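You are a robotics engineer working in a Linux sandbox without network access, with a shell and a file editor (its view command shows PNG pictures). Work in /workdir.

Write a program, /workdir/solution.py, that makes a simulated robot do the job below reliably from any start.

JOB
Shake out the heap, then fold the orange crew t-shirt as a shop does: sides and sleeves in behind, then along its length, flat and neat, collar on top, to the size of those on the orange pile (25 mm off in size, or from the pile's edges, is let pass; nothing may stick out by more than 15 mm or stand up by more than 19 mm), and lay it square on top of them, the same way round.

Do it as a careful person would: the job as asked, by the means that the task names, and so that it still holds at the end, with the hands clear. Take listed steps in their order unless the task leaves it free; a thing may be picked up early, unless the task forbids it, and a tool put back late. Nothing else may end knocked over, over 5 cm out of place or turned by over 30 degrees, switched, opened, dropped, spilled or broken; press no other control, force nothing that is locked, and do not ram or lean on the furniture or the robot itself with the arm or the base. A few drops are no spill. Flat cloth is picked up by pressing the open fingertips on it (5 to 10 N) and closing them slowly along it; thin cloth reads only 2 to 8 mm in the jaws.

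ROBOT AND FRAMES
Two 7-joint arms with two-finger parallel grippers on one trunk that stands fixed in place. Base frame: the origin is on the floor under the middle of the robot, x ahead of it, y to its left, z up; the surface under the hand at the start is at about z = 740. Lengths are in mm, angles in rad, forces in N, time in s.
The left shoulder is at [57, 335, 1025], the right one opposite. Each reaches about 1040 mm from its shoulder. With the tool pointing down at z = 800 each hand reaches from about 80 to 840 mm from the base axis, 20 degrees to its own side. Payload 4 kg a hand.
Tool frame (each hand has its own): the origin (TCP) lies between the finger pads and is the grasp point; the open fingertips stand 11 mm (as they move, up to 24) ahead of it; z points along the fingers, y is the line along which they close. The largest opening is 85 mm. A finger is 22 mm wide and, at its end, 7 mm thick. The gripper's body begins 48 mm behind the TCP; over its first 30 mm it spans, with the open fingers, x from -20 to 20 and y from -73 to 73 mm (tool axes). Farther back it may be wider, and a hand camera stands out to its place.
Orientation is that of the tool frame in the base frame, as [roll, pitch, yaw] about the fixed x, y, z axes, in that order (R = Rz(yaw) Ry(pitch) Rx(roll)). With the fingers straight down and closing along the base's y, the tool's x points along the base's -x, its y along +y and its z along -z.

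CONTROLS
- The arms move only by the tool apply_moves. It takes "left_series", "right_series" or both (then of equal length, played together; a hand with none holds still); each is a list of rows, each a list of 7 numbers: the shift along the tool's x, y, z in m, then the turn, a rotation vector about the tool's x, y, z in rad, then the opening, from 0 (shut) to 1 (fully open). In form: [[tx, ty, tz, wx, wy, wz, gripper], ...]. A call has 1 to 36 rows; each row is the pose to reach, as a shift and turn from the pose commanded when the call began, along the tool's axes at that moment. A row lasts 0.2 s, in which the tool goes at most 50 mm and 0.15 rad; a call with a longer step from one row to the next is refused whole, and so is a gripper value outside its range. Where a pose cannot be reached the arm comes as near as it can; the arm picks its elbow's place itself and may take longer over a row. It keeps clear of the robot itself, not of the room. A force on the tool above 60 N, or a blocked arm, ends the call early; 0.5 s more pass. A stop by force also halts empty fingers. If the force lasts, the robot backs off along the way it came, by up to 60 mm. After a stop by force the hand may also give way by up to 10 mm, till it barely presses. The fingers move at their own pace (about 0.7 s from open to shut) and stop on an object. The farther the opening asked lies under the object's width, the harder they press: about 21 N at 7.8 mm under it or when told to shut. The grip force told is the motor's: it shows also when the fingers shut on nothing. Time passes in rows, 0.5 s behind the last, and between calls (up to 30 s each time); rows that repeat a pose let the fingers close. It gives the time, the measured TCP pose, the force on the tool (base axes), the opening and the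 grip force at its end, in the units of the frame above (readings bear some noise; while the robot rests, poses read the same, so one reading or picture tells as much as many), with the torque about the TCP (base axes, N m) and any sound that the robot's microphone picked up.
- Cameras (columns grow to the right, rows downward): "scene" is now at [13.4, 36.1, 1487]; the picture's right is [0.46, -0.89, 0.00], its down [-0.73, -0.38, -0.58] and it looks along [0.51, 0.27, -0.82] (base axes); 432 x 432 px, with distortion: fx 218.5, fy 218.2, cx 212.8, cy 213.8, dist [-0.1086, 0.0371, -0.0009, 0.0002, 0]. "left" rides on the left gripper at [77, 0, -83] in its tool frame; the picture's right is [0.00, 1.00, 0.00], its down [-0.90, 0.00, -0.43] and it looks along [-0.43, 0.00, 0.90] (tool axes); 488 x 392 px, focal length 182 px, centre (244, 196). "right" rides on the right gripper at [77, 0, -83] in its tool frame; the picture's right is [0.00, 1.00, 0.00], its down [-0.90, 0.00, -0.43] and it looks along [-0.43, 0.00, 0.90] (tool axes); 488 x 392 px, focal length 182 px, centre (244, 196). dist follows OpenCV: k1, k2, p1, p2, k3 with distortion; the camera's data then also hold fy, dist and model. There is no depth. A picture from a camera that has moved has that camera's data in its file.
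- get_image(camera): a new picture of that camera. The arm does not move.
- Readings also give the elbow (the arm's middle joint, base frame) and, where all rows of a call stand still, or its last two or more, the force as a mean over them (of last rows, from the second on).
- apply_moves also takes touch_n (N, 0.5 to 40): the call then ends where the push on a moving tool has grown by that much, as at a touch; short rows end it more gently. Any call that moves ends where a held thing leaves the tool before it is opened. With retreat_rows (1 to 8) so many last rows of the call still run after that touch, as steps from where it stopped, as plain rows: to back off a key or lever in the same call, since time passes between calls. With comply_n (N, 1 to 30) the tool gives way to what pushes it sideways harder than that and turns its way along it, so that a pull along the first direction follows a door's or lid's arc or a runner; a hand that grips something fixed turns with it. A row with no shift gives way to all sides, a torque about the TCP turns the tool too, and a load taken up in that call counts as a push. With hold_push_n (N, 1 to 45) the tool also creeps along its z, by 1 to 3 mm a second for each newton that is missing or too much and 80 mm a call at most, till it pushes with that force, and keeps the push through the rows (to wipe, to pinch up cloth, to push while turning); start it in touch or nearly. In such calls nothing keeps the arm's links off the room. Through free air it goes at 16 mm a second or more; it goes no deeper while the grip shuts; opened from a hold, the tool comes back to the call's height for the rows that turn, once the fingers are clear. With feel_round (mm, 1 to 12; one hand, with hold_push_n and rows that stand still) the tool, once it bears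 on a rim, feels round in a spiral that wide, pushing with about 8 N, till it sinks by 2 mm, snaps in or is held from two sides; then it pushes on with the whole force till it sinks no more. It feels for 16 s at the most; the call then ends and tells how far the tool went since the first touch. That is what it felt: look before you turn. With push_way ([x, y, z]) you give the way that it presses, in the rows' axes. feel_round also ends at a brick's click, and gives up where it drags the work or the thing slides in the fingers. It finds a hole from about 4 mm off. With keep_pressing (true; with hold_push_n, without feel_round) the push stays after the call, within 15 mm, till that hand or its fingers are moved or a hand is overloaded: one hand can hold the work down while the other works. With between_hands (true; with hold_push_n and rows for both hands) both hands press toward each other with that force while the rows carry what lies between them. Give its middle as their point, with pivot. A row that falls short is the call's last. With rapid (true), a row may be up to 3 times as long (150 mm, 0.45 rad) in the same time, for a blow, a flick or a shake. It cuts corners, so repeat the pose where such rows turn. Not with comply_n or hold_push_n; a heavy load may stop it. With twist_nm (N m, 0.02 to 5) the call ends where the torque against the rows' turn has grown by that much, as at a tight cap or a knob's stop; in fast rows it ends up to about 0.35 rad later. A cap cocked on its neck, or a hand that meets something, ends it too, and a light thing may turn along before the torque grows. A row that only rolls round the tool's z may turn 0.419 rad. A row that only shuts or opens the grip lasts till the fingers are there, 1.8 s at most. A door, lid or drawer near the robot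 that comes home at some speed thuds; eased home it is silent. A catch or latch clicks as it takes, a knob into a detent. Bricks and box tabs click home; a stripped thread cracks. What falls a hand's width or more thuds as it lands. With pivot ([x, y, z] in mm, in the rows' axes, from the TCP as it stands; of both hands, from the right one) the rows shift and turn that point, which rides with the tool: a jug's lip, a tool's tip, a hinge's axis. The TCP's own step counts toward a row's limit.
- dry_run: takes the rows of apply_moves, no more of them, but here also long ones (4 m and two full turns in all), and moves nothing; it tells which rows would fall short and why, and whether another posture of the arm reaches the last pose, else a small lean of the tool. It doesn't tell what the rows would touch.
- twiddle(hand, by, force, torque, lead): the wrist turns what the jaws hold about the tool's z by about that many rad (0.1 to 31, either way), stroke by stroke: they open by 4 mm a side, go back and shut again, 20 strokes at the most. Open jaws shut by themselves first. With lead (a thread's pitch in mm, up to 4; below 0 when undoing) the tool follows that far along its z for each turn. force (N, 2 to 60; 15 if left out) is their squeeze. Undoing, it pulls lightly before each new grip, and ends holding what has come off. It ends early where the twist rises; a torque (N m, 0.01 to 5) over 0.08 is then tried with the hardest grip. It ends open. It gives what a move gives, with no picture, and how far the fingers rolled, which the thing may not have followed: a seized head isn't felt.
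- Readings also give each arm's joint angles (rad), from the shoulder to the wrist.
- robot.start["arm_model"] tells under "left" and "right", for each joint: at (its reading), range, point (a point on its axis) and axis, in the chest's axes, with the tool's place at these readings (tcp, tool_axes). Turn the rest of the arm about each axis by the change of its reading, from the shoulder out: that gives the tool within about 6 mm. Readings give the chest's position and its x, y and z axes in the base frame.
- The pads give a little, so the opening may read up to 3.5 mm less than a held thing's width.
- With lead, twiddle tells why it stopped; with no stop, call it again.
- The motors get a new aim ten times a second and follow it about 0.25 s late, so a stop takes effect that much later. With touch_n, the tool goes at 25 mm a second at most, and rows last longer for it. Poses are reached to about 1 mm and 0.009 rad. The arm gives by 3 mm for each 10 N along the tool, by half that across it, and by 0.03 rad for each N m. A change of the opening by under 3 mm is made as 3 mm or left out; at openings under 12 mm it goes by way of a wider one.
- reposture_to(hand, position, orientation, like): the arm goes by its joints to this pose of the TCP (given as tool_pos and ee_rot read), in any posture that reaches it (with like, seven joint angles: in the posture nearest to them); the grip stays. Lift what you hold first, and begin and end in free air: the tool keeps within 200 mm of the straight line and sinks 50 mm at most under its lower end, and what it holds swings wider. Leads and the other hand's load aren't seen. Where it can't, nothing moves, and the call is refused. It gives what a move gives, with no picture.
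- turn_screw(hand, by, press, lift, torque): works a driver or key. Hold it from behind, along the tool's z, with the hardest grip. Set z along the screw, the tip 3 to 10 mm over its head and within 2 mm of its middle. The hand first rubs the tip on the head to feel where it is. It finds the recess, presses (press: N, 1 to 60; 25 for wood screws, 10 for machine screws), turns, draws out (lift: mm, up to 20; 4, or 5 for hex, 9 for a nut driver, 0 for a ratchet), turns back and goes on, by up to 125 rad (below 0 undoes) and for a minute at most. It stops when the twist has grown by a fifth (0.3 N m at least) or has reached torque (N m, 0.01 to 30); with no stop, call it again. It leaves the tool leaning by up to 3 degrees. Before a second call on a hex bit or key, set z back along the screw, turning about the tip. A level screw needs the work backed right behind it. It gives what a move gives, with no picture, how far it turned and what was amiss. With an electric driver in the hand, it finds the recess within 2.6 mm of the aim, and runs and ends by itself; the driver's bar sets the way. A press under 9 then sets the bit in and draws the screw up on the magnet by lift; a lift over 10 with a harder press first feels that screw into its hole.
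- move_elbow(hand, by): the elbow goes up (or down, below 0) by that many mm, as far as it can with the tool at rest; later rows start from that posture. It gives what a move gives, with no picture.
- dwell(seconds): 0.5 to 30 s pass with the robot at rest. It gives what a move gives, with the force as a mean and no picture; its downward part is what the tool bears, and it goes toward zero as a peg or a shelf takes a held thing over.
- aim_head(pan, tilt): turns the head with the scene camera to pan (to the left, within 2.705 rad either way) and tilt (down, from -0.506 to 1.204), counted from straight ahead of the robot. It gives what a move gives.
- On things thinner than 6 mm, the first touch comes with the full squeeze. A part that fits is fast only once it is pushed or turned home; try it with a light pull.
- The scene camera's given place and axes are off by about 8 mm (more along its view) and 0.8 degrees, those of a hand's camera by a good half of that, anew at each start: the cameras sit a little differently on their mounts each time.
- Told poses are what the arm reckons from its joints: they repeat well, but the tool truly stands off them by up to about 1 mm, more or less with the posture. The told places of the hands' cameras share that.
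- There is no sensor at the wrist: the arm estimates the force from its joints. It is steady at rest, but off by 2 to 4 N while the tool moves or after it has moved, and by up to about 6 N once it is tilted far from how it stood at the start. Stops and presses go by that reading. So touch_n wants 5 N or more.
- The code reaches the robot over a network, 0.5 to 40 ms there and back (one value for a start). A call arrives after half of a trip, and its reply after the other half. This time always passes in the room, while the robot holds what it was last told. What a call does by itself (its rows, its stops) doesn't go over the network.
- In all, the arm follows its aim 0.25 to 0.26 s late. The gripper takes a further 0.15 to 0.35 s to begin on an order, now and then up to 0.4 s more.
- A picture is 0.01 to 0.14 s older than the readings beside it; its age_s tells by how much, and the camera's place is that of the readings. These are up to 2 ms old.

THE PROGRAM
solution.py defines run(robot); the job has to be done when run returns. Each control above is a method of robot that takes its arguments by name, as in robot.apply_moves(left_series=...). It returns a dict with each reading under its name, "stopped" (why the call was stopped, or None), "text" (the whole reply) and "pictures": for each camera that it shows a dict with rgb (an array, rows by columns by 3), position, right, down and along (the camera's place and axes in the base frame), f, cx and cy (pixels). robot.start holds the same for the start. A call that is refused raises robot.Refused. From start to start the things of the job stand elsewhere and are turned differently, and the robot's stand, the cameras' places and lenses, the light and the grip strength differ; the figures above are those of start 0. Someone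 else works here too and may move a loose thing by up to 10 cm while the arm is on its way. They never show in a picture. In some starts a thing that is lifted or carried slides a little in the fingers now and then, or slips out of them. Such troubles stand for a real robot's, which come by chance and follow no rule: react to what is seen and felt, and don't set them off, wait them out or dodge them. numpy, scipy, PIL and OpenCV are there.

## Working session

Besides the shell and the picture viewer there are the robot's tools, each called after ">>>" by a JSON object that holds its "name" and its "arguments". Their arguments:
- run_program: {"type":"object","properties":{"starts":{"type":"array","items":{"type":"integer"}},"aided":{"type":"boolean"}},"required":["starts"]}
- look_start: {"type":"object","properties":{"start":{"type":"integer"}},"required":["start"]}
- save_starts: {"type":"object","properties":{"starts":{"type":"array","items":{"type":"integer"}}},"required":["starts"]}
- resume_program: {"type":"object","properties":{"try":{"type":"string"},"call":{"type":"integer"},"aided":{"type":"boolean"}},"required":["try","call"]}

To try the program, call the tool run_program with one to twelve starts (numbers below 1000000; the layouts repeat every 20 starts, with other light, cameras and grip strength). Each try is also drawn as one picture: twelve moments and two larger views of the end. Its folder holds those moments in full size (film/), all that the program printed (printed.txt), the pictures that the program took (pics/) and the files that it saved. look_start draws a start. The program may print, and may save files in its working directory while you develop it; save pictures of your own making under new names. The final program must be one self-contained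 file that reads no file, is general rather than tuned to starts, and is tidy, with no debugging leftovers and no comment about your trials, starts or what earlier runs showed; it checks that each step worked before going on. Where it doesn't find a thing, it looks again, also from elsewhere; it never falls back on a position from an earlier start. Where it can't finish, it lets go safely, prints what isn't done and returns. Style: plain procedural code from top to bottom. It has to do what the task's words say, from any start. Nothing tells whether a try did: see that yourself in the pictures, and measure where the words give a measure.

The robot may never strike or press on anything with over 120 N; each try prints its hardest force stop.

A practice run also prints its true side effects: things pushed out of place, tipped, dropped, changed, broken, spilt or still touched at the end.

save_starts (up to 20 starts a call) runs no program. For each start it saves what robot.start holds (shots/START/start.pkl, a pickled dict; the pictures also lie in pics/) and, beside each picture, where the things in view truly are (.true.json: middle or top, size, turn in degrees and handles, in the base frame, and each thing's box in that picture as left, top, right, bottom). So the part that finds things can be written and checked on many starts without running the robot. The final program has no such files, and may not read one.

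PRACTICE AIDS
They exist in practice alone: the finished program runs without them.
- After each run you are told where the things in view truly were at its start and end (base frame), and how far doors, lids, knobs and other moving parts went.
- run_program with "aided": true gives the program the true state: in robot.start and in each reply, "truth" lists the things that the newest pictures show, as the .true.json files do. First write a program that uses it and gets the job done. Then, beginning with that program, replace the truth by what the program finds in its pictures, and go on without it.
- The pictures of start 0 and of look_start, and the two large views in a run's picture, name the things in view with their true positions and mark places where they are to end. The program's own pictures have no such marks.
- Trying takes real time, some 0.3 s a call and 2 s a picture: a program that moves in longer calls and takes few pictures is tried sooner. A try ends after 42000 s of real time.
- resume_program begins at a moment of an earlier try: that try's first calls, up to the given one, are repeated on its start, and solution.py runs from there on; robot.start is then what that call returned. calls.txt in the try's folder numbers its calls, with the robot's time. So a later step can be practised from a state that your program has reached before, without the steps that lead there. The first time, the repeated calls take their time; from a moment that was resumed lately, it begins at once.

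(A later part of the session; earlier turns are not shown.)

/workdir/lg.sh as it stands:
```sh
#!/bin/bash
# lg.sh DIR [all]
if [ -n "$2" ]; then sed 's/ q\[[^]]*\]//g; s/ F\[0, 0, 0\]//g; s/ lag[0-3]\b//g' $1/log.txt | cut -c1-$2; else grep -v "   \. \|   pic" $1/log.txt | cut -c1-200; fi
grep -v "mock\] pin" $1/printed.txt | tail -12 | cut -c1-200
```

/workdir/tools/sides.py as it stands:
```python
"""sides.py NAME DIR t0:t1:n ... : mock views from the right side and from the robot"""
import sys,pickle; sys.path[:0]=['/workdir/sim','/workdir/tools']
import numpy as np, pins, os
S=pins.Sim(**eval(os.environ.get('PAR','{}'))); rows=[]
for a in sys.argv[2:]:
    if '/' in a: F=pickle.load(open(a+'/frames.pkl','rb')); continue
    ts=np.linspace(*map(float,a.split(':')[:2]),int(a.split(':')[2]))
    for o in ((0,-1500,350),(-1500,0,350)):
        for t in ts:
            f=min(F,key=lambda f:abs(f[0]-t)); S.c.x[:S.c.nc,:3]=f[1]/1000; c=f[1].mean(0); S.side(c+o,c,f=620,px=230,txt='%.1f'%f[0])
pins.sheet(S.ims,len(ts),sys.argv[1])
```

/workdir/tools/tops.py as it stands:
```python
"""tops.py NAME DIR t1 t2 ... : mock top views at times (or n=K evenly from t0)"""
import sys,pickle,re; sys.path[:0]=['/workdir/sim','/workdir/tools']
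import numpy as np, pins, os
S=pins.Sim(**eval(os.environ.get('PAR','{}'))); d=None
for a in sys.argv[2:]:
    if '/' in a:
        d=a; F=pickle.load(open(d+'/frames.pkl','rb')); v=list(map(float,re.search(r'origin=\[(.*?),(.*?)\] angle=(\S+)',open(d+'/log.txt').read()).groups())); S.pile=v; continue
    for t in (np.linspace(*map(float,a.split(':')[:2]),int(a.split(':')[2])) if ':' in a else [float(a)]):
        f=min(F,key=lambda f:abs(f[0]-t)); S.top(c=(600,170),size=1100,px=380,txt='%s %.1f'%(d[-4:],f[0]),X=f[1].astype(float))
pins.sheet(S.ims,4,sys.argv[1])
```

```bash
cd /workdir; cat /tmp/a.log /tmp/b.log | tail -20; ./lg.sh local/f_0; ./lg.sh local/f_1; python3 tools/looks.py lk 5 local/f_0 local/f_1; ls view/lk.png
```

```text
4.9 pile {origin=[587,-196] angle=-0.03 size=[364,280] top=779}
6.4 FIT {score=2185 origin=[927,283] angle=1.49 ink=0.00 face=None area=348 neck=0.88 sh=[0.95,0.96] sl=[0.91,0.93] side=[0.94,0.92] hem=[0.94,0.92]}
6.4 side 1 {right=[277,533] left=[226,27]}
6.4 pinch {left=[918,511] right=[417,601]} 36
12.9 side down
16.2 side -1 {left=[-328,495] right=[-228,27]}
16.2 pinch {left=[408,-5.00] right=[882,58]} 36
22.5 side down
28.3 repose left [-0.23,-0.20,0.02,1.28,-0.09,1.71,0.23] [357,380,1295]
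28.3 strip
28.3 strip [[-139,-126],[126,133]] -12 662
28.3 pinch {left=[318,444] right=[295,226]} 54
34.0 drawn 192 343
38.2 collar down
44.9 repose right [0.75,0.11,-0.04,1.36,-0.09,1.26,0.22] [380,29,1193]
44.9 packet
44.9 strip [[-162,-177],[182,145]] 15 417
44.9 pinch {left=[537,375] right=[525,225]} 64
53.5 over pile
56.8 on pile
62.3 pat
  [mock] SHORT right 18 0.06 [775. 180. 789.] [ 0.76  1.52  2.37  0.03 -2.05  1.24  0.69]
  [mock] SHORT right 17 0.06 [775. 180. 788.] [ 0.76  1.52  2.37  0.03 -2.04  1.24  0.69]
  [mock] SHORT right 16 0.05 [787. 166. 898.] [ 0.74  1.39  2.35  0.03 -2.05  1.31  0.75]
  [mock] SHORT right 15 0.05 [787. 166. 898.] [ 0.74  1.39  2.36  0.03 -2.06  1.31  0.75]
END t=74 active=47 real=95 maxF=40 {'arms': (50, 55.8), 'mast': (-28, 42.4), 'table': (31, 8.6), 'wall': (122, 8.6), 'self': (109, 21.0)}
4.9 pile {origin=[664,-253] angle=0.23 size=[363,281] top=779}
6.4 FIT {score=2208 origin=[921,282] angle=1.49 ink=0.00 face=None area=348 neck=0.88 sh=[0.96,0.96] sl=[0.94,0.95] side=[0.92,0.91] hem=[0.93,0.90]}
6.4 side 1 {right=[282,530] left=[228,27]}
6.4 pinch {left=[912,511] right=[414,604]} 36
12.9 side down
16.2 side -1 {left=[-329,496] right=[-224,28]}
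16.2 pinch {left=[402,-8.00] right=[876,61]} 36
22.5 side down
28.3 repose left [-0.23,-0.20,0.02,1.28,-0.09,1.71,0.23] [357,380,1295]
28.3 strip
28.3 strip [[-147,-117],[133,140]] -5.61 662
28.3 pinch {left=[325,450] right=[297,228]} 44
33.6 drawn 213 328
36.7 collar down
43.2 repose right [0.75,0.11,-0.04,1.36,-0.09,1.26,0.22] [380,29,1193]
43.2 packet
43.2 strip [[-208,-152],[171,142]] 84 445
43.2 pinch {left=[513,408] right=[490,209]} 64
51.6 over pile
54.7 on pile
60.4 pat
  [mock] SHORT right 16 0.05 [752. 179. 903.] [ 0.78  1.37  2.35  0.03 -2.02  1.4  -0.85]
  [mock] SHORT right 15 0.05 [752. 179. 903.] [ 0.78  1.37  2.36  0.03 -2.04  1.4  -0.85]
END t=72 active=49 real=96 maxF=29 {'arms': (56, 11.0), 'mast': (-28, 40.8), 'table': (31, 8.6), 'wall': (128, 8.8), 'self': (117, 21.0)}
view/lk.png
```

View /workdir/view/lk.png

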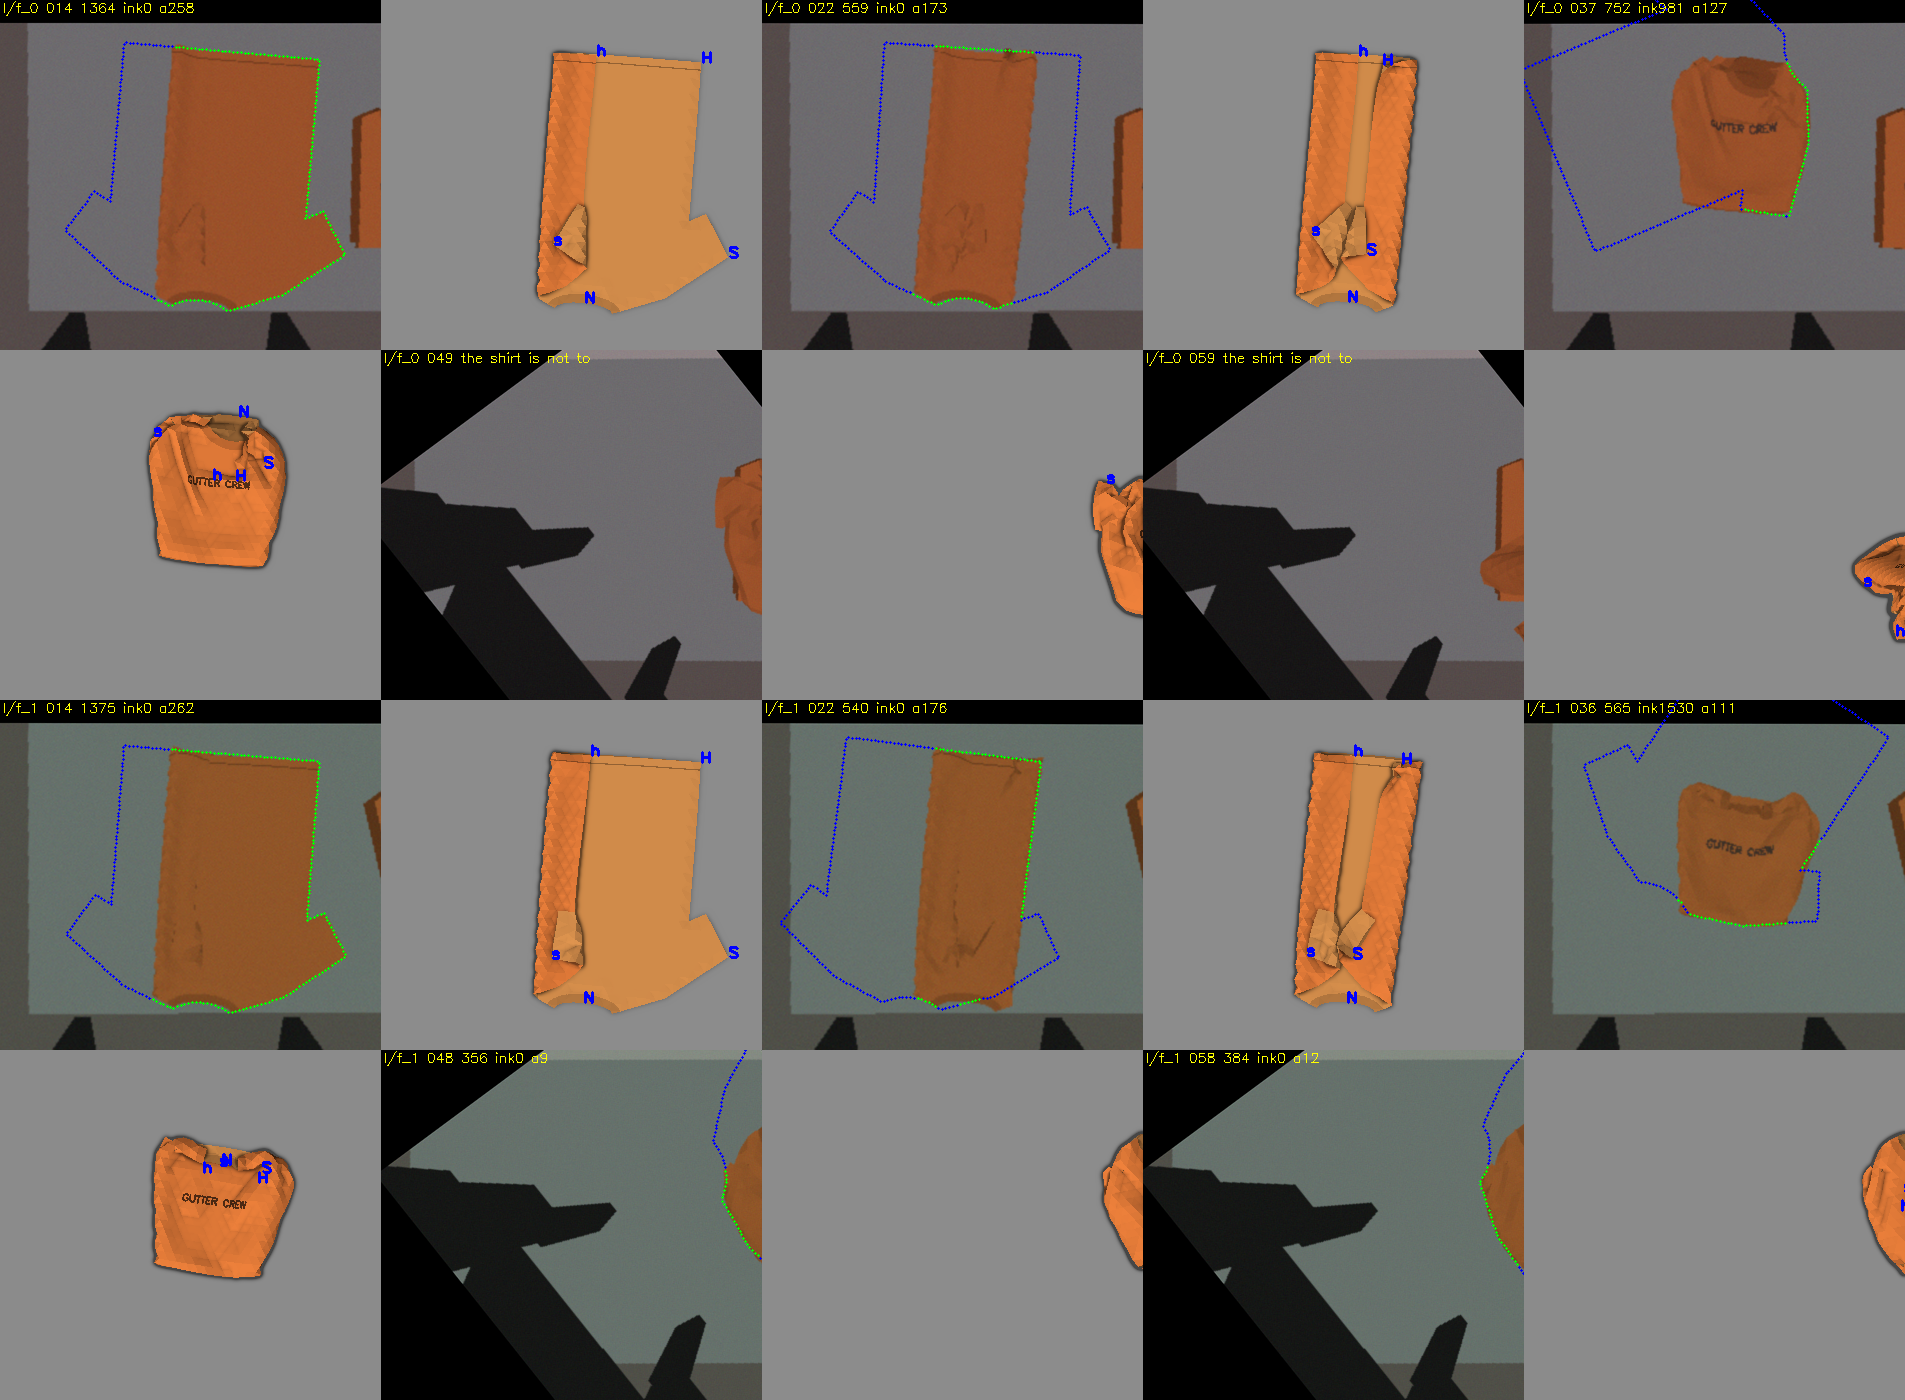

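```bash
cd /workdir; ./lg.sh local/f_0 330 | sed -n '/pinch {left=\[318/,/packet/p' | head -5; grep -n "fold_collar\|lift_onto" local/f_0/log.txt | cut -c1-330; cat sim/mock.py | head -150
```

```text
28.3 pinch {left=[318,444] right=[295,226]} 54
30.6   . press_and_shut<pinch 9 | l [318,445,769] F[0, 0, 12] w54.0 lag5 | r [295,226,765] w54.0 
32.1   . press_and_shut<pinch 4 | l [318,445,792] w2.3 | r [295,226,788] w2.3 
34.0   . fold_collar_over<fold_and_lay 7 | l [305,446,1054] w2.3 | r [282,227,1054] w2.3 
34.0   pic scene {centre=[451,315,839] top_z=1058 own_corners=[[712,297,746],[695,262,762],[399,381,872],[330,363,928]] neck=[261,319,1003]}
39:34.0   . fold_collar_over<fold_and_lay 7 | l [305,446,1054] F[0, 0, 0] w2.3 lag0 q[-0.4, -0.0, 0.0, 1.8, 0.0, 1.4, -1.1] | r [282,227,1054] F[0, 0, 0] w2.3 lag1 q[1.1, 0.8, -0.1, 0.6, -0.0, 1.7, 0.3] 
42:37.3   . fold_collar_over<fold_and_lay 14 | l [798,399,789] F[0, 0, 0] w2.3 lag0 q[-0.1, 1.0, -0.1, 1.2, -0.0, 0.5, -1.4] | r [762,168,788] F[0, 0, 0] w2.3 lag17 q[0.8, 1.5, 2.4, 0.0, -2.0, 1.2, 0.7] 
43:38.2   . fold_collar_over<fold_and_lay 2 | l [798,399,788] F[0, 0, 0] w2.3 lag0 q[-0.1, 1.0, -0.1, 1.2, -0.0, 0.4, -1.4] | r [762,168,788] F[0, 0, 0] w2.3 lag17 q[0.8, 1.5, 2.4, 0.0, -2.0, 1.2, 0.7] 
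46:39.7   . let_go<fold_collar_over 4 | l [823,396,895] F[0, 0, 0] w35.6 lag3 q[-0.1, 0.9, -0.0, 1.0, -0.0, 0.7, -1.4] | r [776,157,892] F[0, 0, 0] w35.6 lag16 q[0.7, 1.4, 2.4, 0.0, -2.0, 1.3, 0.8] 
47:40.6   . let_go<fold_collar_over 2 | l [823,396,898] F[0, 0, 0] w35.6 lag0 q[-0.1, 0.9, -0.0, 1.0, -0.0, 0.7, -1.4] | r [776,156,895] F[0, 0, 0] w35.6 lag15 q[0.7, 1.4, 2.4, 0.0, -2.1, 1.3, 0.8] 
58:53.5   . lift_onto_pile<fold_and_lay 21 | l [752,-114,1213] F[0, 0, 0] w2.2 lag0 q[0.5, 0.6, -0.0, 1.2, 0.1, 0.1, -2.3] | r [750,-278,1222] F[0, 0, 0] w2.2 lag0 q[-0.1, 0.4, -0.4, 1.1, 0.2, 0.8, 1.3] 
61:56.8   . lift_onto_pile<fold_and_lay 14 | l [422,-112,824] F[0, 0, 0] w2.2 lag0 q[0.9, 0.7, 0.0, 1.7, -0.0, 0.5, -2.5] | r [416,-268,825] F[0, 0, 0] w2.2 lag0 q[0.0, 0.4, -0.2, 2.3, 0.4, 0.2, 0.9] 
64:58.3   . let_go<lift_onto_pile 4 | l [410,-112,931] F[0, 0, 0] w50.0 lag3 q[1.0, 0.5, 0.1, 1.6, -0.1, 0.8, -2.5] | r [404,-268,931] F[0, 0, 0] w50.0 lag3 q[-0.2, 0.1, -0.4, 2.2, 0.1, 0.6, 1.2] 
import numpy as np, cv2, pickle, sys, os, time, json, copy
sys.path[:0]=['/workdir/sim','/workdir/tools']
from scipy.spatial.transform import Rotation as Rot
from PIL import Image
import cloth, kin, vz
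from cloth import K, v4, BOX, BT, fingers, tipz
H=('left','right'); DT=0.025
class Refused(Exception): pass
def tube(a,b,r,n=8):
    d=(b-a)/np.linalg.norm(b-a); u=np.cross(d,[.3,.5,.81]); u/=np.linalg.norm(u); w=np.cross(d,u); t=np.arange(n)*2*np.pi/n
    ring=np.cos(t)[:,None]*u+np.sin(t)[:,None]*w; m=7
    P=np.vstack([a-d*r+ring*r*.4]+[a+(b-a)*k/(m-3)+ring*r for k in range(m-2)]+[b+d*r+ring*r*.4])
    return P,np.array([[[j*n+i,j*n+(i+1)%n,j*n+n+i],[j*n+(i+1)%n,j*n+n+(i+1)%n,j*n+n+i]] for j in range(m-1) for i in range(n)]).reshape(-1,3)
def texture(g):
    T=np.ones((2,800,1000),np.float32); t=np.zeros((800,1000),np.uint8); cv2.putText(t,'GUTTER CREW',(408,int(800-g['neck'][1]+g.get('pr',215))),0,.85,255,4); T[0]-=t/255*.65
    for s,d in enumerate((g['fd'],g['bd'])):
        t=np.zeros((800,1000),np.uint8); cv2.ellipse(t,(500,int(800-g['neck'][1])),(int(g['neck'][0])+10,int(d)+10),0,0,180,255,22); T[s]-=t/255*.15; T[s,778:781]*=.7
    return T
class Robot:
    Refused=Refused
    def __init__(s,seed,out,aided=False,par=None,state=None):
        s.rng=r=np.random.default_rng(seed); s.out=out; os.makedirs(out+'/pics',exist_ok=True); s.aided=aided; s.n=0; s.t=0.; s.active=0.; s.frames=[]; s.minc={}; s.maxF=0
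        st=pickle.load(open(f'/workdir/shots/{seed%20}/start.pkl','rb')); s.c=c=cloth.Cloth(par={**cloth.PAR,**(par or {})}); s.tex=texture(c.geo); s.slip=(par or {}).get('slip',0)
        s.head=list(st['head pan, tilt']); s.sc={k:v for k,v in st['pictures']['scene'].items() if k!='rgb'}; s.a={}
        for h in H:
            q=np.array(st[h+'_joint angles']); p,R,_,_=kin.fk(h,q); pc=st['pictures'][h]; p0=np.array(st[h+'_tool_pos']); R0=Rot.from_euler('xyz',st[h+'_ee_rot']).as_matrix()
            s.a[h]=dict(q=q,p=p,R=R,cp=p.copy(),cR=R.copy(),f=[(p.copy(),R.copy())]*2,w=85.,g=85.,pin=None,F=np.zeros(3),sq=0.,stall=False,
                        mount=(R0.T@(pc['position']-p0),R0.T@np.stack([pc['right'],pc['down'],pc['along']],1)))
        s.err={k:(r.normal(0,e/1.7,3),Rot.from_rotvec(r.normal(0,np.radians(e/10)/1.7,3)).as_matrix()) for k,e in(('scene',8),('left',4.5),('right',4.5))}
        s.gain=r.uniform(.7,1.1)*r.uniform(.93,1.07,3)
        piles=[(588,-189,-91),(668,-250,-77),(656,-302,-75),(614,-313,-90),(578,-208,-86),(616,-203,-93),(514,-189,-105),(574,-299,-86),(650,-230,-82),(619,-314,-88),(545,-185,-103),(640,-280,-90),(746,-200,-100),(677,-324,-83),(570,-188,-100),(530,-201,-91),(555,-248,-102),(576,-252,-78),(549,-217,-83),(630,-250,-88)]
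        x,y,a=piles[seed%20]; a=np.radians(a+90); s.pile=(np.array([x,y]),a); c.box[8:12]=[x/1000,y/1000,np.cos(a),np.sin(a)]
        s.quiet=0; s.sync(True)
        if isinstance(state,np.ndarray): c.x[:c.nc]=state; s.quiet=99
        elif state is not None: state(c,r)
        else: s.heap(seed)
        s.start=s.reply(None,['scene','left','right']); s.start['arm_model']=st['arm_model']
    def heap(s,seed):
        c=s.c; f=f'/workdir/sim/heaps/{c.nc}_{seed%40}.npy'; r=np.random.default_rng(seed%40)
        if not os.path.exists(f):
            c.flat(np.array([600,330]),r.uniform(0,6.3),z=1450); i=r.integers(c.nc); c.x[:c.nc,:2]+=[.46,.25]-c.x[i,:2]; c.w[i]=0; c.par[5]=4; c.step(600); c.par[5]=c.P['damp']
            for k in range(140): c.v[i]=[.15*np.cos(k/9),.15*np.sin(k/9),-.19,0]; c.step(10)
            c.w[i]=c.w0[i]; c.step(600); c.x[:c.nc,:2]+=[.46,.25]-c.x[:c.nc,:2].mean(0); c.step(100); os.makedirs('/workdir/sim/heaps',exist_ok=True); np.save(f,c.x[:c.nc])
        c.x[:c.nc]=np.load(f); c.v[:]=0; s.quiet=99
        if seed<100:
            f=f[:-4]+'s.npy'
            if not os.path.exists(f):
                c.flat(np.array([600,330]),r.uniform(0,6.3),z=1560); i=c.keys[3]; c.x[:c.nc,:2]+=[.46,.25]-c.x[i,:2]; c.w[i]=0; c.par[5]=4; c.step(600); c.par[5]=c.P['damp']; d=np.array([0,1.])
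                for k in range(140): c.v[i]=[.15*np.cos(k/9),.15*np.sin(k/9),-.18,0]; c.step(10)
                c.v[i,:3]=(np.r_[c.x[:c.nc,:2].mean(0)+d*.2,.76]-c.x[i,:3])/1.0; c.step(400); c.w[i]=c.w0[i]; c.step(400)
                a=(-2.15 if seed%2 else 1.0)-np.arctan2(d[1],d[0]); Q=c.x[:c.nc,:2]-c.x[:c.nc,:2].mean(0); c.x[:c.nc,:2]=Q@np.array([[np.cos(a),np.sin(a)],[-np.sin(a),np.cos(a)]])+[.47,.25]; np.save(f,c.x[:c.nc])
            c.x[:c.nc]=np.load(f); c.v[:]=0
    def sync(s,jump=False):
        c=s.c; cap=[]
        for k,h in enumerate(H):
            a=s.a[h]; sl=slice(c.nc+32*k,c.nc+32*k+32); X=(fingers(a['w'])@a['R'].T+a['p'])/1000
            if a.get('ghost',-9)>s.t-DT*1.5:
                L=(c.x[:c.nc,:3]*1000-a['p'])@a['R']
                if a['w']<30 or((np.abs(L[:,0])<35)&(np.abs(L[:,1])<a['w']/2+35)&(L[:,2]<tipz(a['w'])+12)&(L[:,2]>-90)).any(): a['ghost']=max(a['ghost'],s.t+.05)
                c.x[sl,:3]=X+(2 if a['ghost']>s.t else 0); c.v[sl]=0
            elif jump: c.x[sl,:3]=X; c.v[sl]=0
            else: c.v[sl,:3]=(X-c.x[sl,:3])/DT
            if a['pin'] is not None and not jump: i,L=a['pin']; c.v[i,:3]=((L@a['R'].T+a['p'])/1000-c.x[i,:3])/DT
            for p,q,r in kin.caps(h,a['q'])[:5]: cap+=[[*(p/1000),r/1000],[*((q-p)/1000),0]]
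        c.cap=np.array(cap); c.ncap=len(cap)//2
    def support(s,P):
        c=s.c; z=740.; d=P[:2]-s.pile[0]; a=s.pile[1]
        if abs(d@[np.cos(a),np.sin(a)])<186 and abs(d@[-np.sin(a),np.cos(a)])<143: z=779.
        if P[0]<245 or P[1]>790: return 0.
        if P[2]>z+45: return z
        X=c.x[c.tr][:,:,:3]*1000-P; cr=X[:,:,0]*np.roll(X[:,:,1],1,1)-X[:,:,1]*np.roll(X[:,:,0],1,1); zz=X[:,:,2].mean(1)
        n=int((((cr>0).all(1)|(cr<0).all(1))&(zz<6)&(zz>z-P[2]-5)).sum()); th=c.par[1]*1000
        return z+(th*(.5+n*.8) if n else 0)
    def tick(s,aims):
        c=s.c; s.t+=DT
        for k,h in enumerate(H):
            a=s.a[h]; p,R=aims[h]
            for j in range(2):
                fp,fR=a['f'][j]; p=fp+(p-fp)*.19; R=fR@Rot.from_rotvec(Rot.from_matrix(fR.T@R).as_rotvec()*.19).as_matrix(); a['f']=[(p,R) if i==j else a['f'][i] for i in range(2)]
            if a['g']>a['w']+.5:
                a['w']=min(a['g'],a['w']+121*DT); a['stall']=False
                if a['pin'] is not None: c.w[a['pin'][0]]=c.w0[0]; a['pin']=None; a['ghost']=s.t+.9
            elif a['g']<a['w']-.1 and not a['stall']:
                if a['sq']<2.5 or a['w']>40: a['w']=max(a['g'],a['w']-(121 if a['w']>25 else 60)*DT)
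                if a['w']<=40 and(a['sq']>=2.5 or a['w']<3): a['stall']=True; s.pin(h)
            if a['pin'] is not None and s.slip and s.rng.random()<s.slip*DT: c.w[a['pin'][0]]=c.w0[0]; a['pin']=None; a['ghost']=s.t+.2; a['w']=14.; a['g0']=a['g']; a['g']=14.; a['ts']=s.t; print('  [mock] slip',h)
            if 'ts' in a and s.t>a['ts']+1: a.pop('ts'); a['g']=min(a['g'],a['g0']); a['stall']=False
            a['F']=np.zeros(3)
            if p[2]<850:
                t=tipz(a['w']); tips=np.array([[x,sy*(a['w']/2+y),t] for sy in(-1,1) for x,y in((-11,0),(11,0),(-11,7),(11,7))])@R.T+p
                pen=max(s.support(T)-T[2] for T in(tips[np.argmin(tips[:4,2])],tips[4+np.argmin(tips[4:,2])]))
                if pen>0: p=p+[0,0,pen]; a['F'][2]=pen*3.3; s.maxF=max(s.maxF,pen*3.3)
            if np.abs(p-a['p']).max()>.02 or np.abs(R-a['R']).max()>1e-4:
                q=kin.ik(h,a['q'],p,R,4); d=q-a['q']; a['q']=a['q']+d*min(1,2.5*DT/(np.abs(d).max()+1e-9)); a['p'],a['R'],_,_=kin.fk(h,a['q'])
        s.T=0.
        if all(s.a[h]['pin'] is not None for h in H):
            i,j=(s.a[h]['pin'][0] for h in H); d=lambda Q:np.linalg.norm(Q[i][:,None]-Q[j][None],axis=2); s.T=max(0,.3*((d(c.x[:,:3])*1000-d(c.uv[:,:2])).max()+20))
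        X=c.x[:c.nc,:3]*1000; near=min(np.linalg.norm(X-s.a[h]['p'],axis=1).min() for h in H)<90
        if near or s.quiet<12:
            s.sync(); c.out[:]=0; c.step(10); s.active+=DT; s.quiet=s.quiet+1 if np.quantile(np.abs(c.v[:c.nc]).max(1),.98)<.008 and not near else 0
            for k,h in enumerate(H): y=s.a[h]['R'][:,1]; s.a[h]['sq']=min(-c.out[2*k,:3]@y,c.out[2*k+1,:3]@y)/50/2.5e-7
        else: s.sync(True)
        if round(s.t/DT)%8==0:
            for k,v in kin.clearance(s.a['left']['q'],s.a['right']['q']).items():
                if v<s.minc.get(k,(1e9,))[0]: s.minc[k]=(round(v),round(s.t,1))
        if round(s.t/DT)%20==0: s.frames.append((s.t,(c.x[:c.nc,:3]*1000).astype(np.float32),{h:(s.a[h]['q'].copy(),s.a[h]['w']) for h in H}))
    def pin(s,h):
        c=s.c; a=s.a[h]; L=(c.x[:c.nc,:3]*1000-a['p'])@a['R']; t=tipz(a['w']); e=c.ed[:c.ne]; ids=[]
        for u in np.linspace(0,1,7):
            Q=L[e[:,0]]*(1-u)+L[e[:,1]]*u; ok=(np.abs(Q[:,0])<11)&(np.abs(Q[:,1])<a['w']/2+3)&(Q[:,2]<t-1)&(Q[:,2]>t-38); ids+=list(e[ok,int(u>.5)])
        T=a['p']+a['R']@[-11*np.sign(a['R'][2,0])*min(1,abs(a['R'][2,0])*3),0,t]; X=c.x[:c.nc,:3]*1000; d=np.linalg.norm((X-T)*[1,1,.4],axis=1)
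        for sd in(1,-1):
            m=np.where(c.uv[:,2]*sd>=0,d,99)
            if m.min()<21: ids+=list(np.where(m<max(m.min()+3,14))[0])
        i=np.array([k for k in np.unique(ids) if c.w[k]>0],int)
        if len(i): a['pin']=(i,L[i]); c.w[i]=0
        print('  [mock] pin',h,'w %.1f'%a['w'],c.uv[i].round().astype(int).tolist()[:14] if len(i)<15 else (len(i),c.uv[i].min(0).round(),c.uv[i].max(0).round()))
    def aims(s): return {h:(s.a[h]['cp'],s.a[h]['cR']) for h in H}
    def wait(s,T):
        for _ in range(int(round(T/DT))): s.tick(s.aims())
    def apply_moves(s,left_series=None,right_series=None,rapid=False,touch_n=None,hold_push_n=None,push_way=None,keep_pressing=False):
        ser={h:np.array(x,float) for h,x in zip(H,(left_series,right_series)) if x is not None}; n=len(next(iter(ser.values()))); k=3 if rapid else 1; stop=None; rows={}
        for h,x in ser.items():
            R=Rot.from_rotvec(np.vstack([np.zeros(3),x[:,3:6]])); d=np.diff(np.vstack([np.zeros(3),x[:,:3]]),axis=0); dr=(R[:-1].inv()*R[1:]).as_rotvec(); an=np.linalg.norm(dr,axis=1)
            roll=(np.abs(dr[:,:2]).max(1)<1e-3)&(an<.419)&(np.linalg.norm(d,axis=1)<1e-4)
            if len(x)!=n or not 1<=n<=36 or np.linalg.norm(d,axis=1).max()>.05*k+1e-6 or ((an>.15*k+1e-6)&~roll).any() or x[:,6].min()<0 or x[:,6].max()>1 or(rapid and hold_push_n): raise Refused(f'bad rows {h} {len(x)} {np.linalg.norm(d,axis=1).max()} {an.max()}')
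            a=s.a[h]; rows[h]=[(a['cp']+a['cR']@r[:3]*1000,a['cR']@Rot.from_rotvec(r[3:6]).as_matrix(),r[6]*85) for r in x]
        off={h:np.zeros(3) for h in ser}; F0={h:s.a[h]['F'][2] for h in ser}; way={h:s.a[h]['cR']@np.array(push_way if push_way is not None else[0,0,1.]) for h in ser}
        for i in range(n):
            fr={h:(s.a[h]['cp']-off[h],s.a[h]['cR']) for h in ser}; dist=max(np.linalg.norm(rows[h][i][0]-fr[h][0]) for h in ser); ang=max(np.abs(rows[h][i][1]-fr[h][1]).max() for h in ser)
            grip=any(abs(rows[h][i][2]-s.a[h]['g'])>1 for h in ser)and dist<.1 and ang<1e-3; m=int(max(.2,dist/25 if touch_n else 0)/DT+.5); j=0
            for h in ser:
                if 'ts' not in s.a[h]: s.a[h]['g']=rows[h][i][2]
            while j<m or(grip and j<72 and(j<14 or any(abs(s.a[h]['w']-s.a[h]['g'])>.6 and not s.a[h]['stall'] for h in ser))):
                j+=1; t=min(1,j/m)
                for h in ser:
                    a=s.a[h]
                    if hold_push_n:
                        e=hold_push_n-a['F'][2]; v=max(16,2*e) if a['F'][2]==0 else 2*e
                        if a['g']<a['w']-.6 and not a['stall']: v=min(v,0)*3
                        off[h]=off[h]+way[h]*v*DT
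                    a['cp']=fr[h][0]+(rows[h][i][0]-fr[h][0])*t+off[h]; a['cR']=fr[h][1]@Rot.from_rotvec(Rot.from_matrix(fr[h][1].T@rows[h][i][1]).as_rotvec()*t).as_matrix()
                s.tick(s.aims())
                if (touch_n and s.T>touch_n) or any(s.a[h]['F'][2]-F0[h]>(touch_n or 60) for h in ser): stop='touch' if touch_n else 'force'; break
            if stop:
                for h in ser: s.a[h]['cp']=s.a[h]['p']-[0,0,2.*(s.a[h]['F'][2]>0)]
                break
        s.wait(.5)
        for h in ser:
            a=s.a[h]; e=np.linalg.norm(a['cp']-a['p']); er=Rot.from_matrix(a['cR'].T@a['R']).magnitude()
```

```bash
cd /workdir; python3 tools/sides.py sd local/f_0 46:62:12; python3 tools/tops.py tp local/f_1 50 54 55 57 60 70; ls view/sd.png view/tp.png
```

```text
view/sd.png
view/tp.png
```

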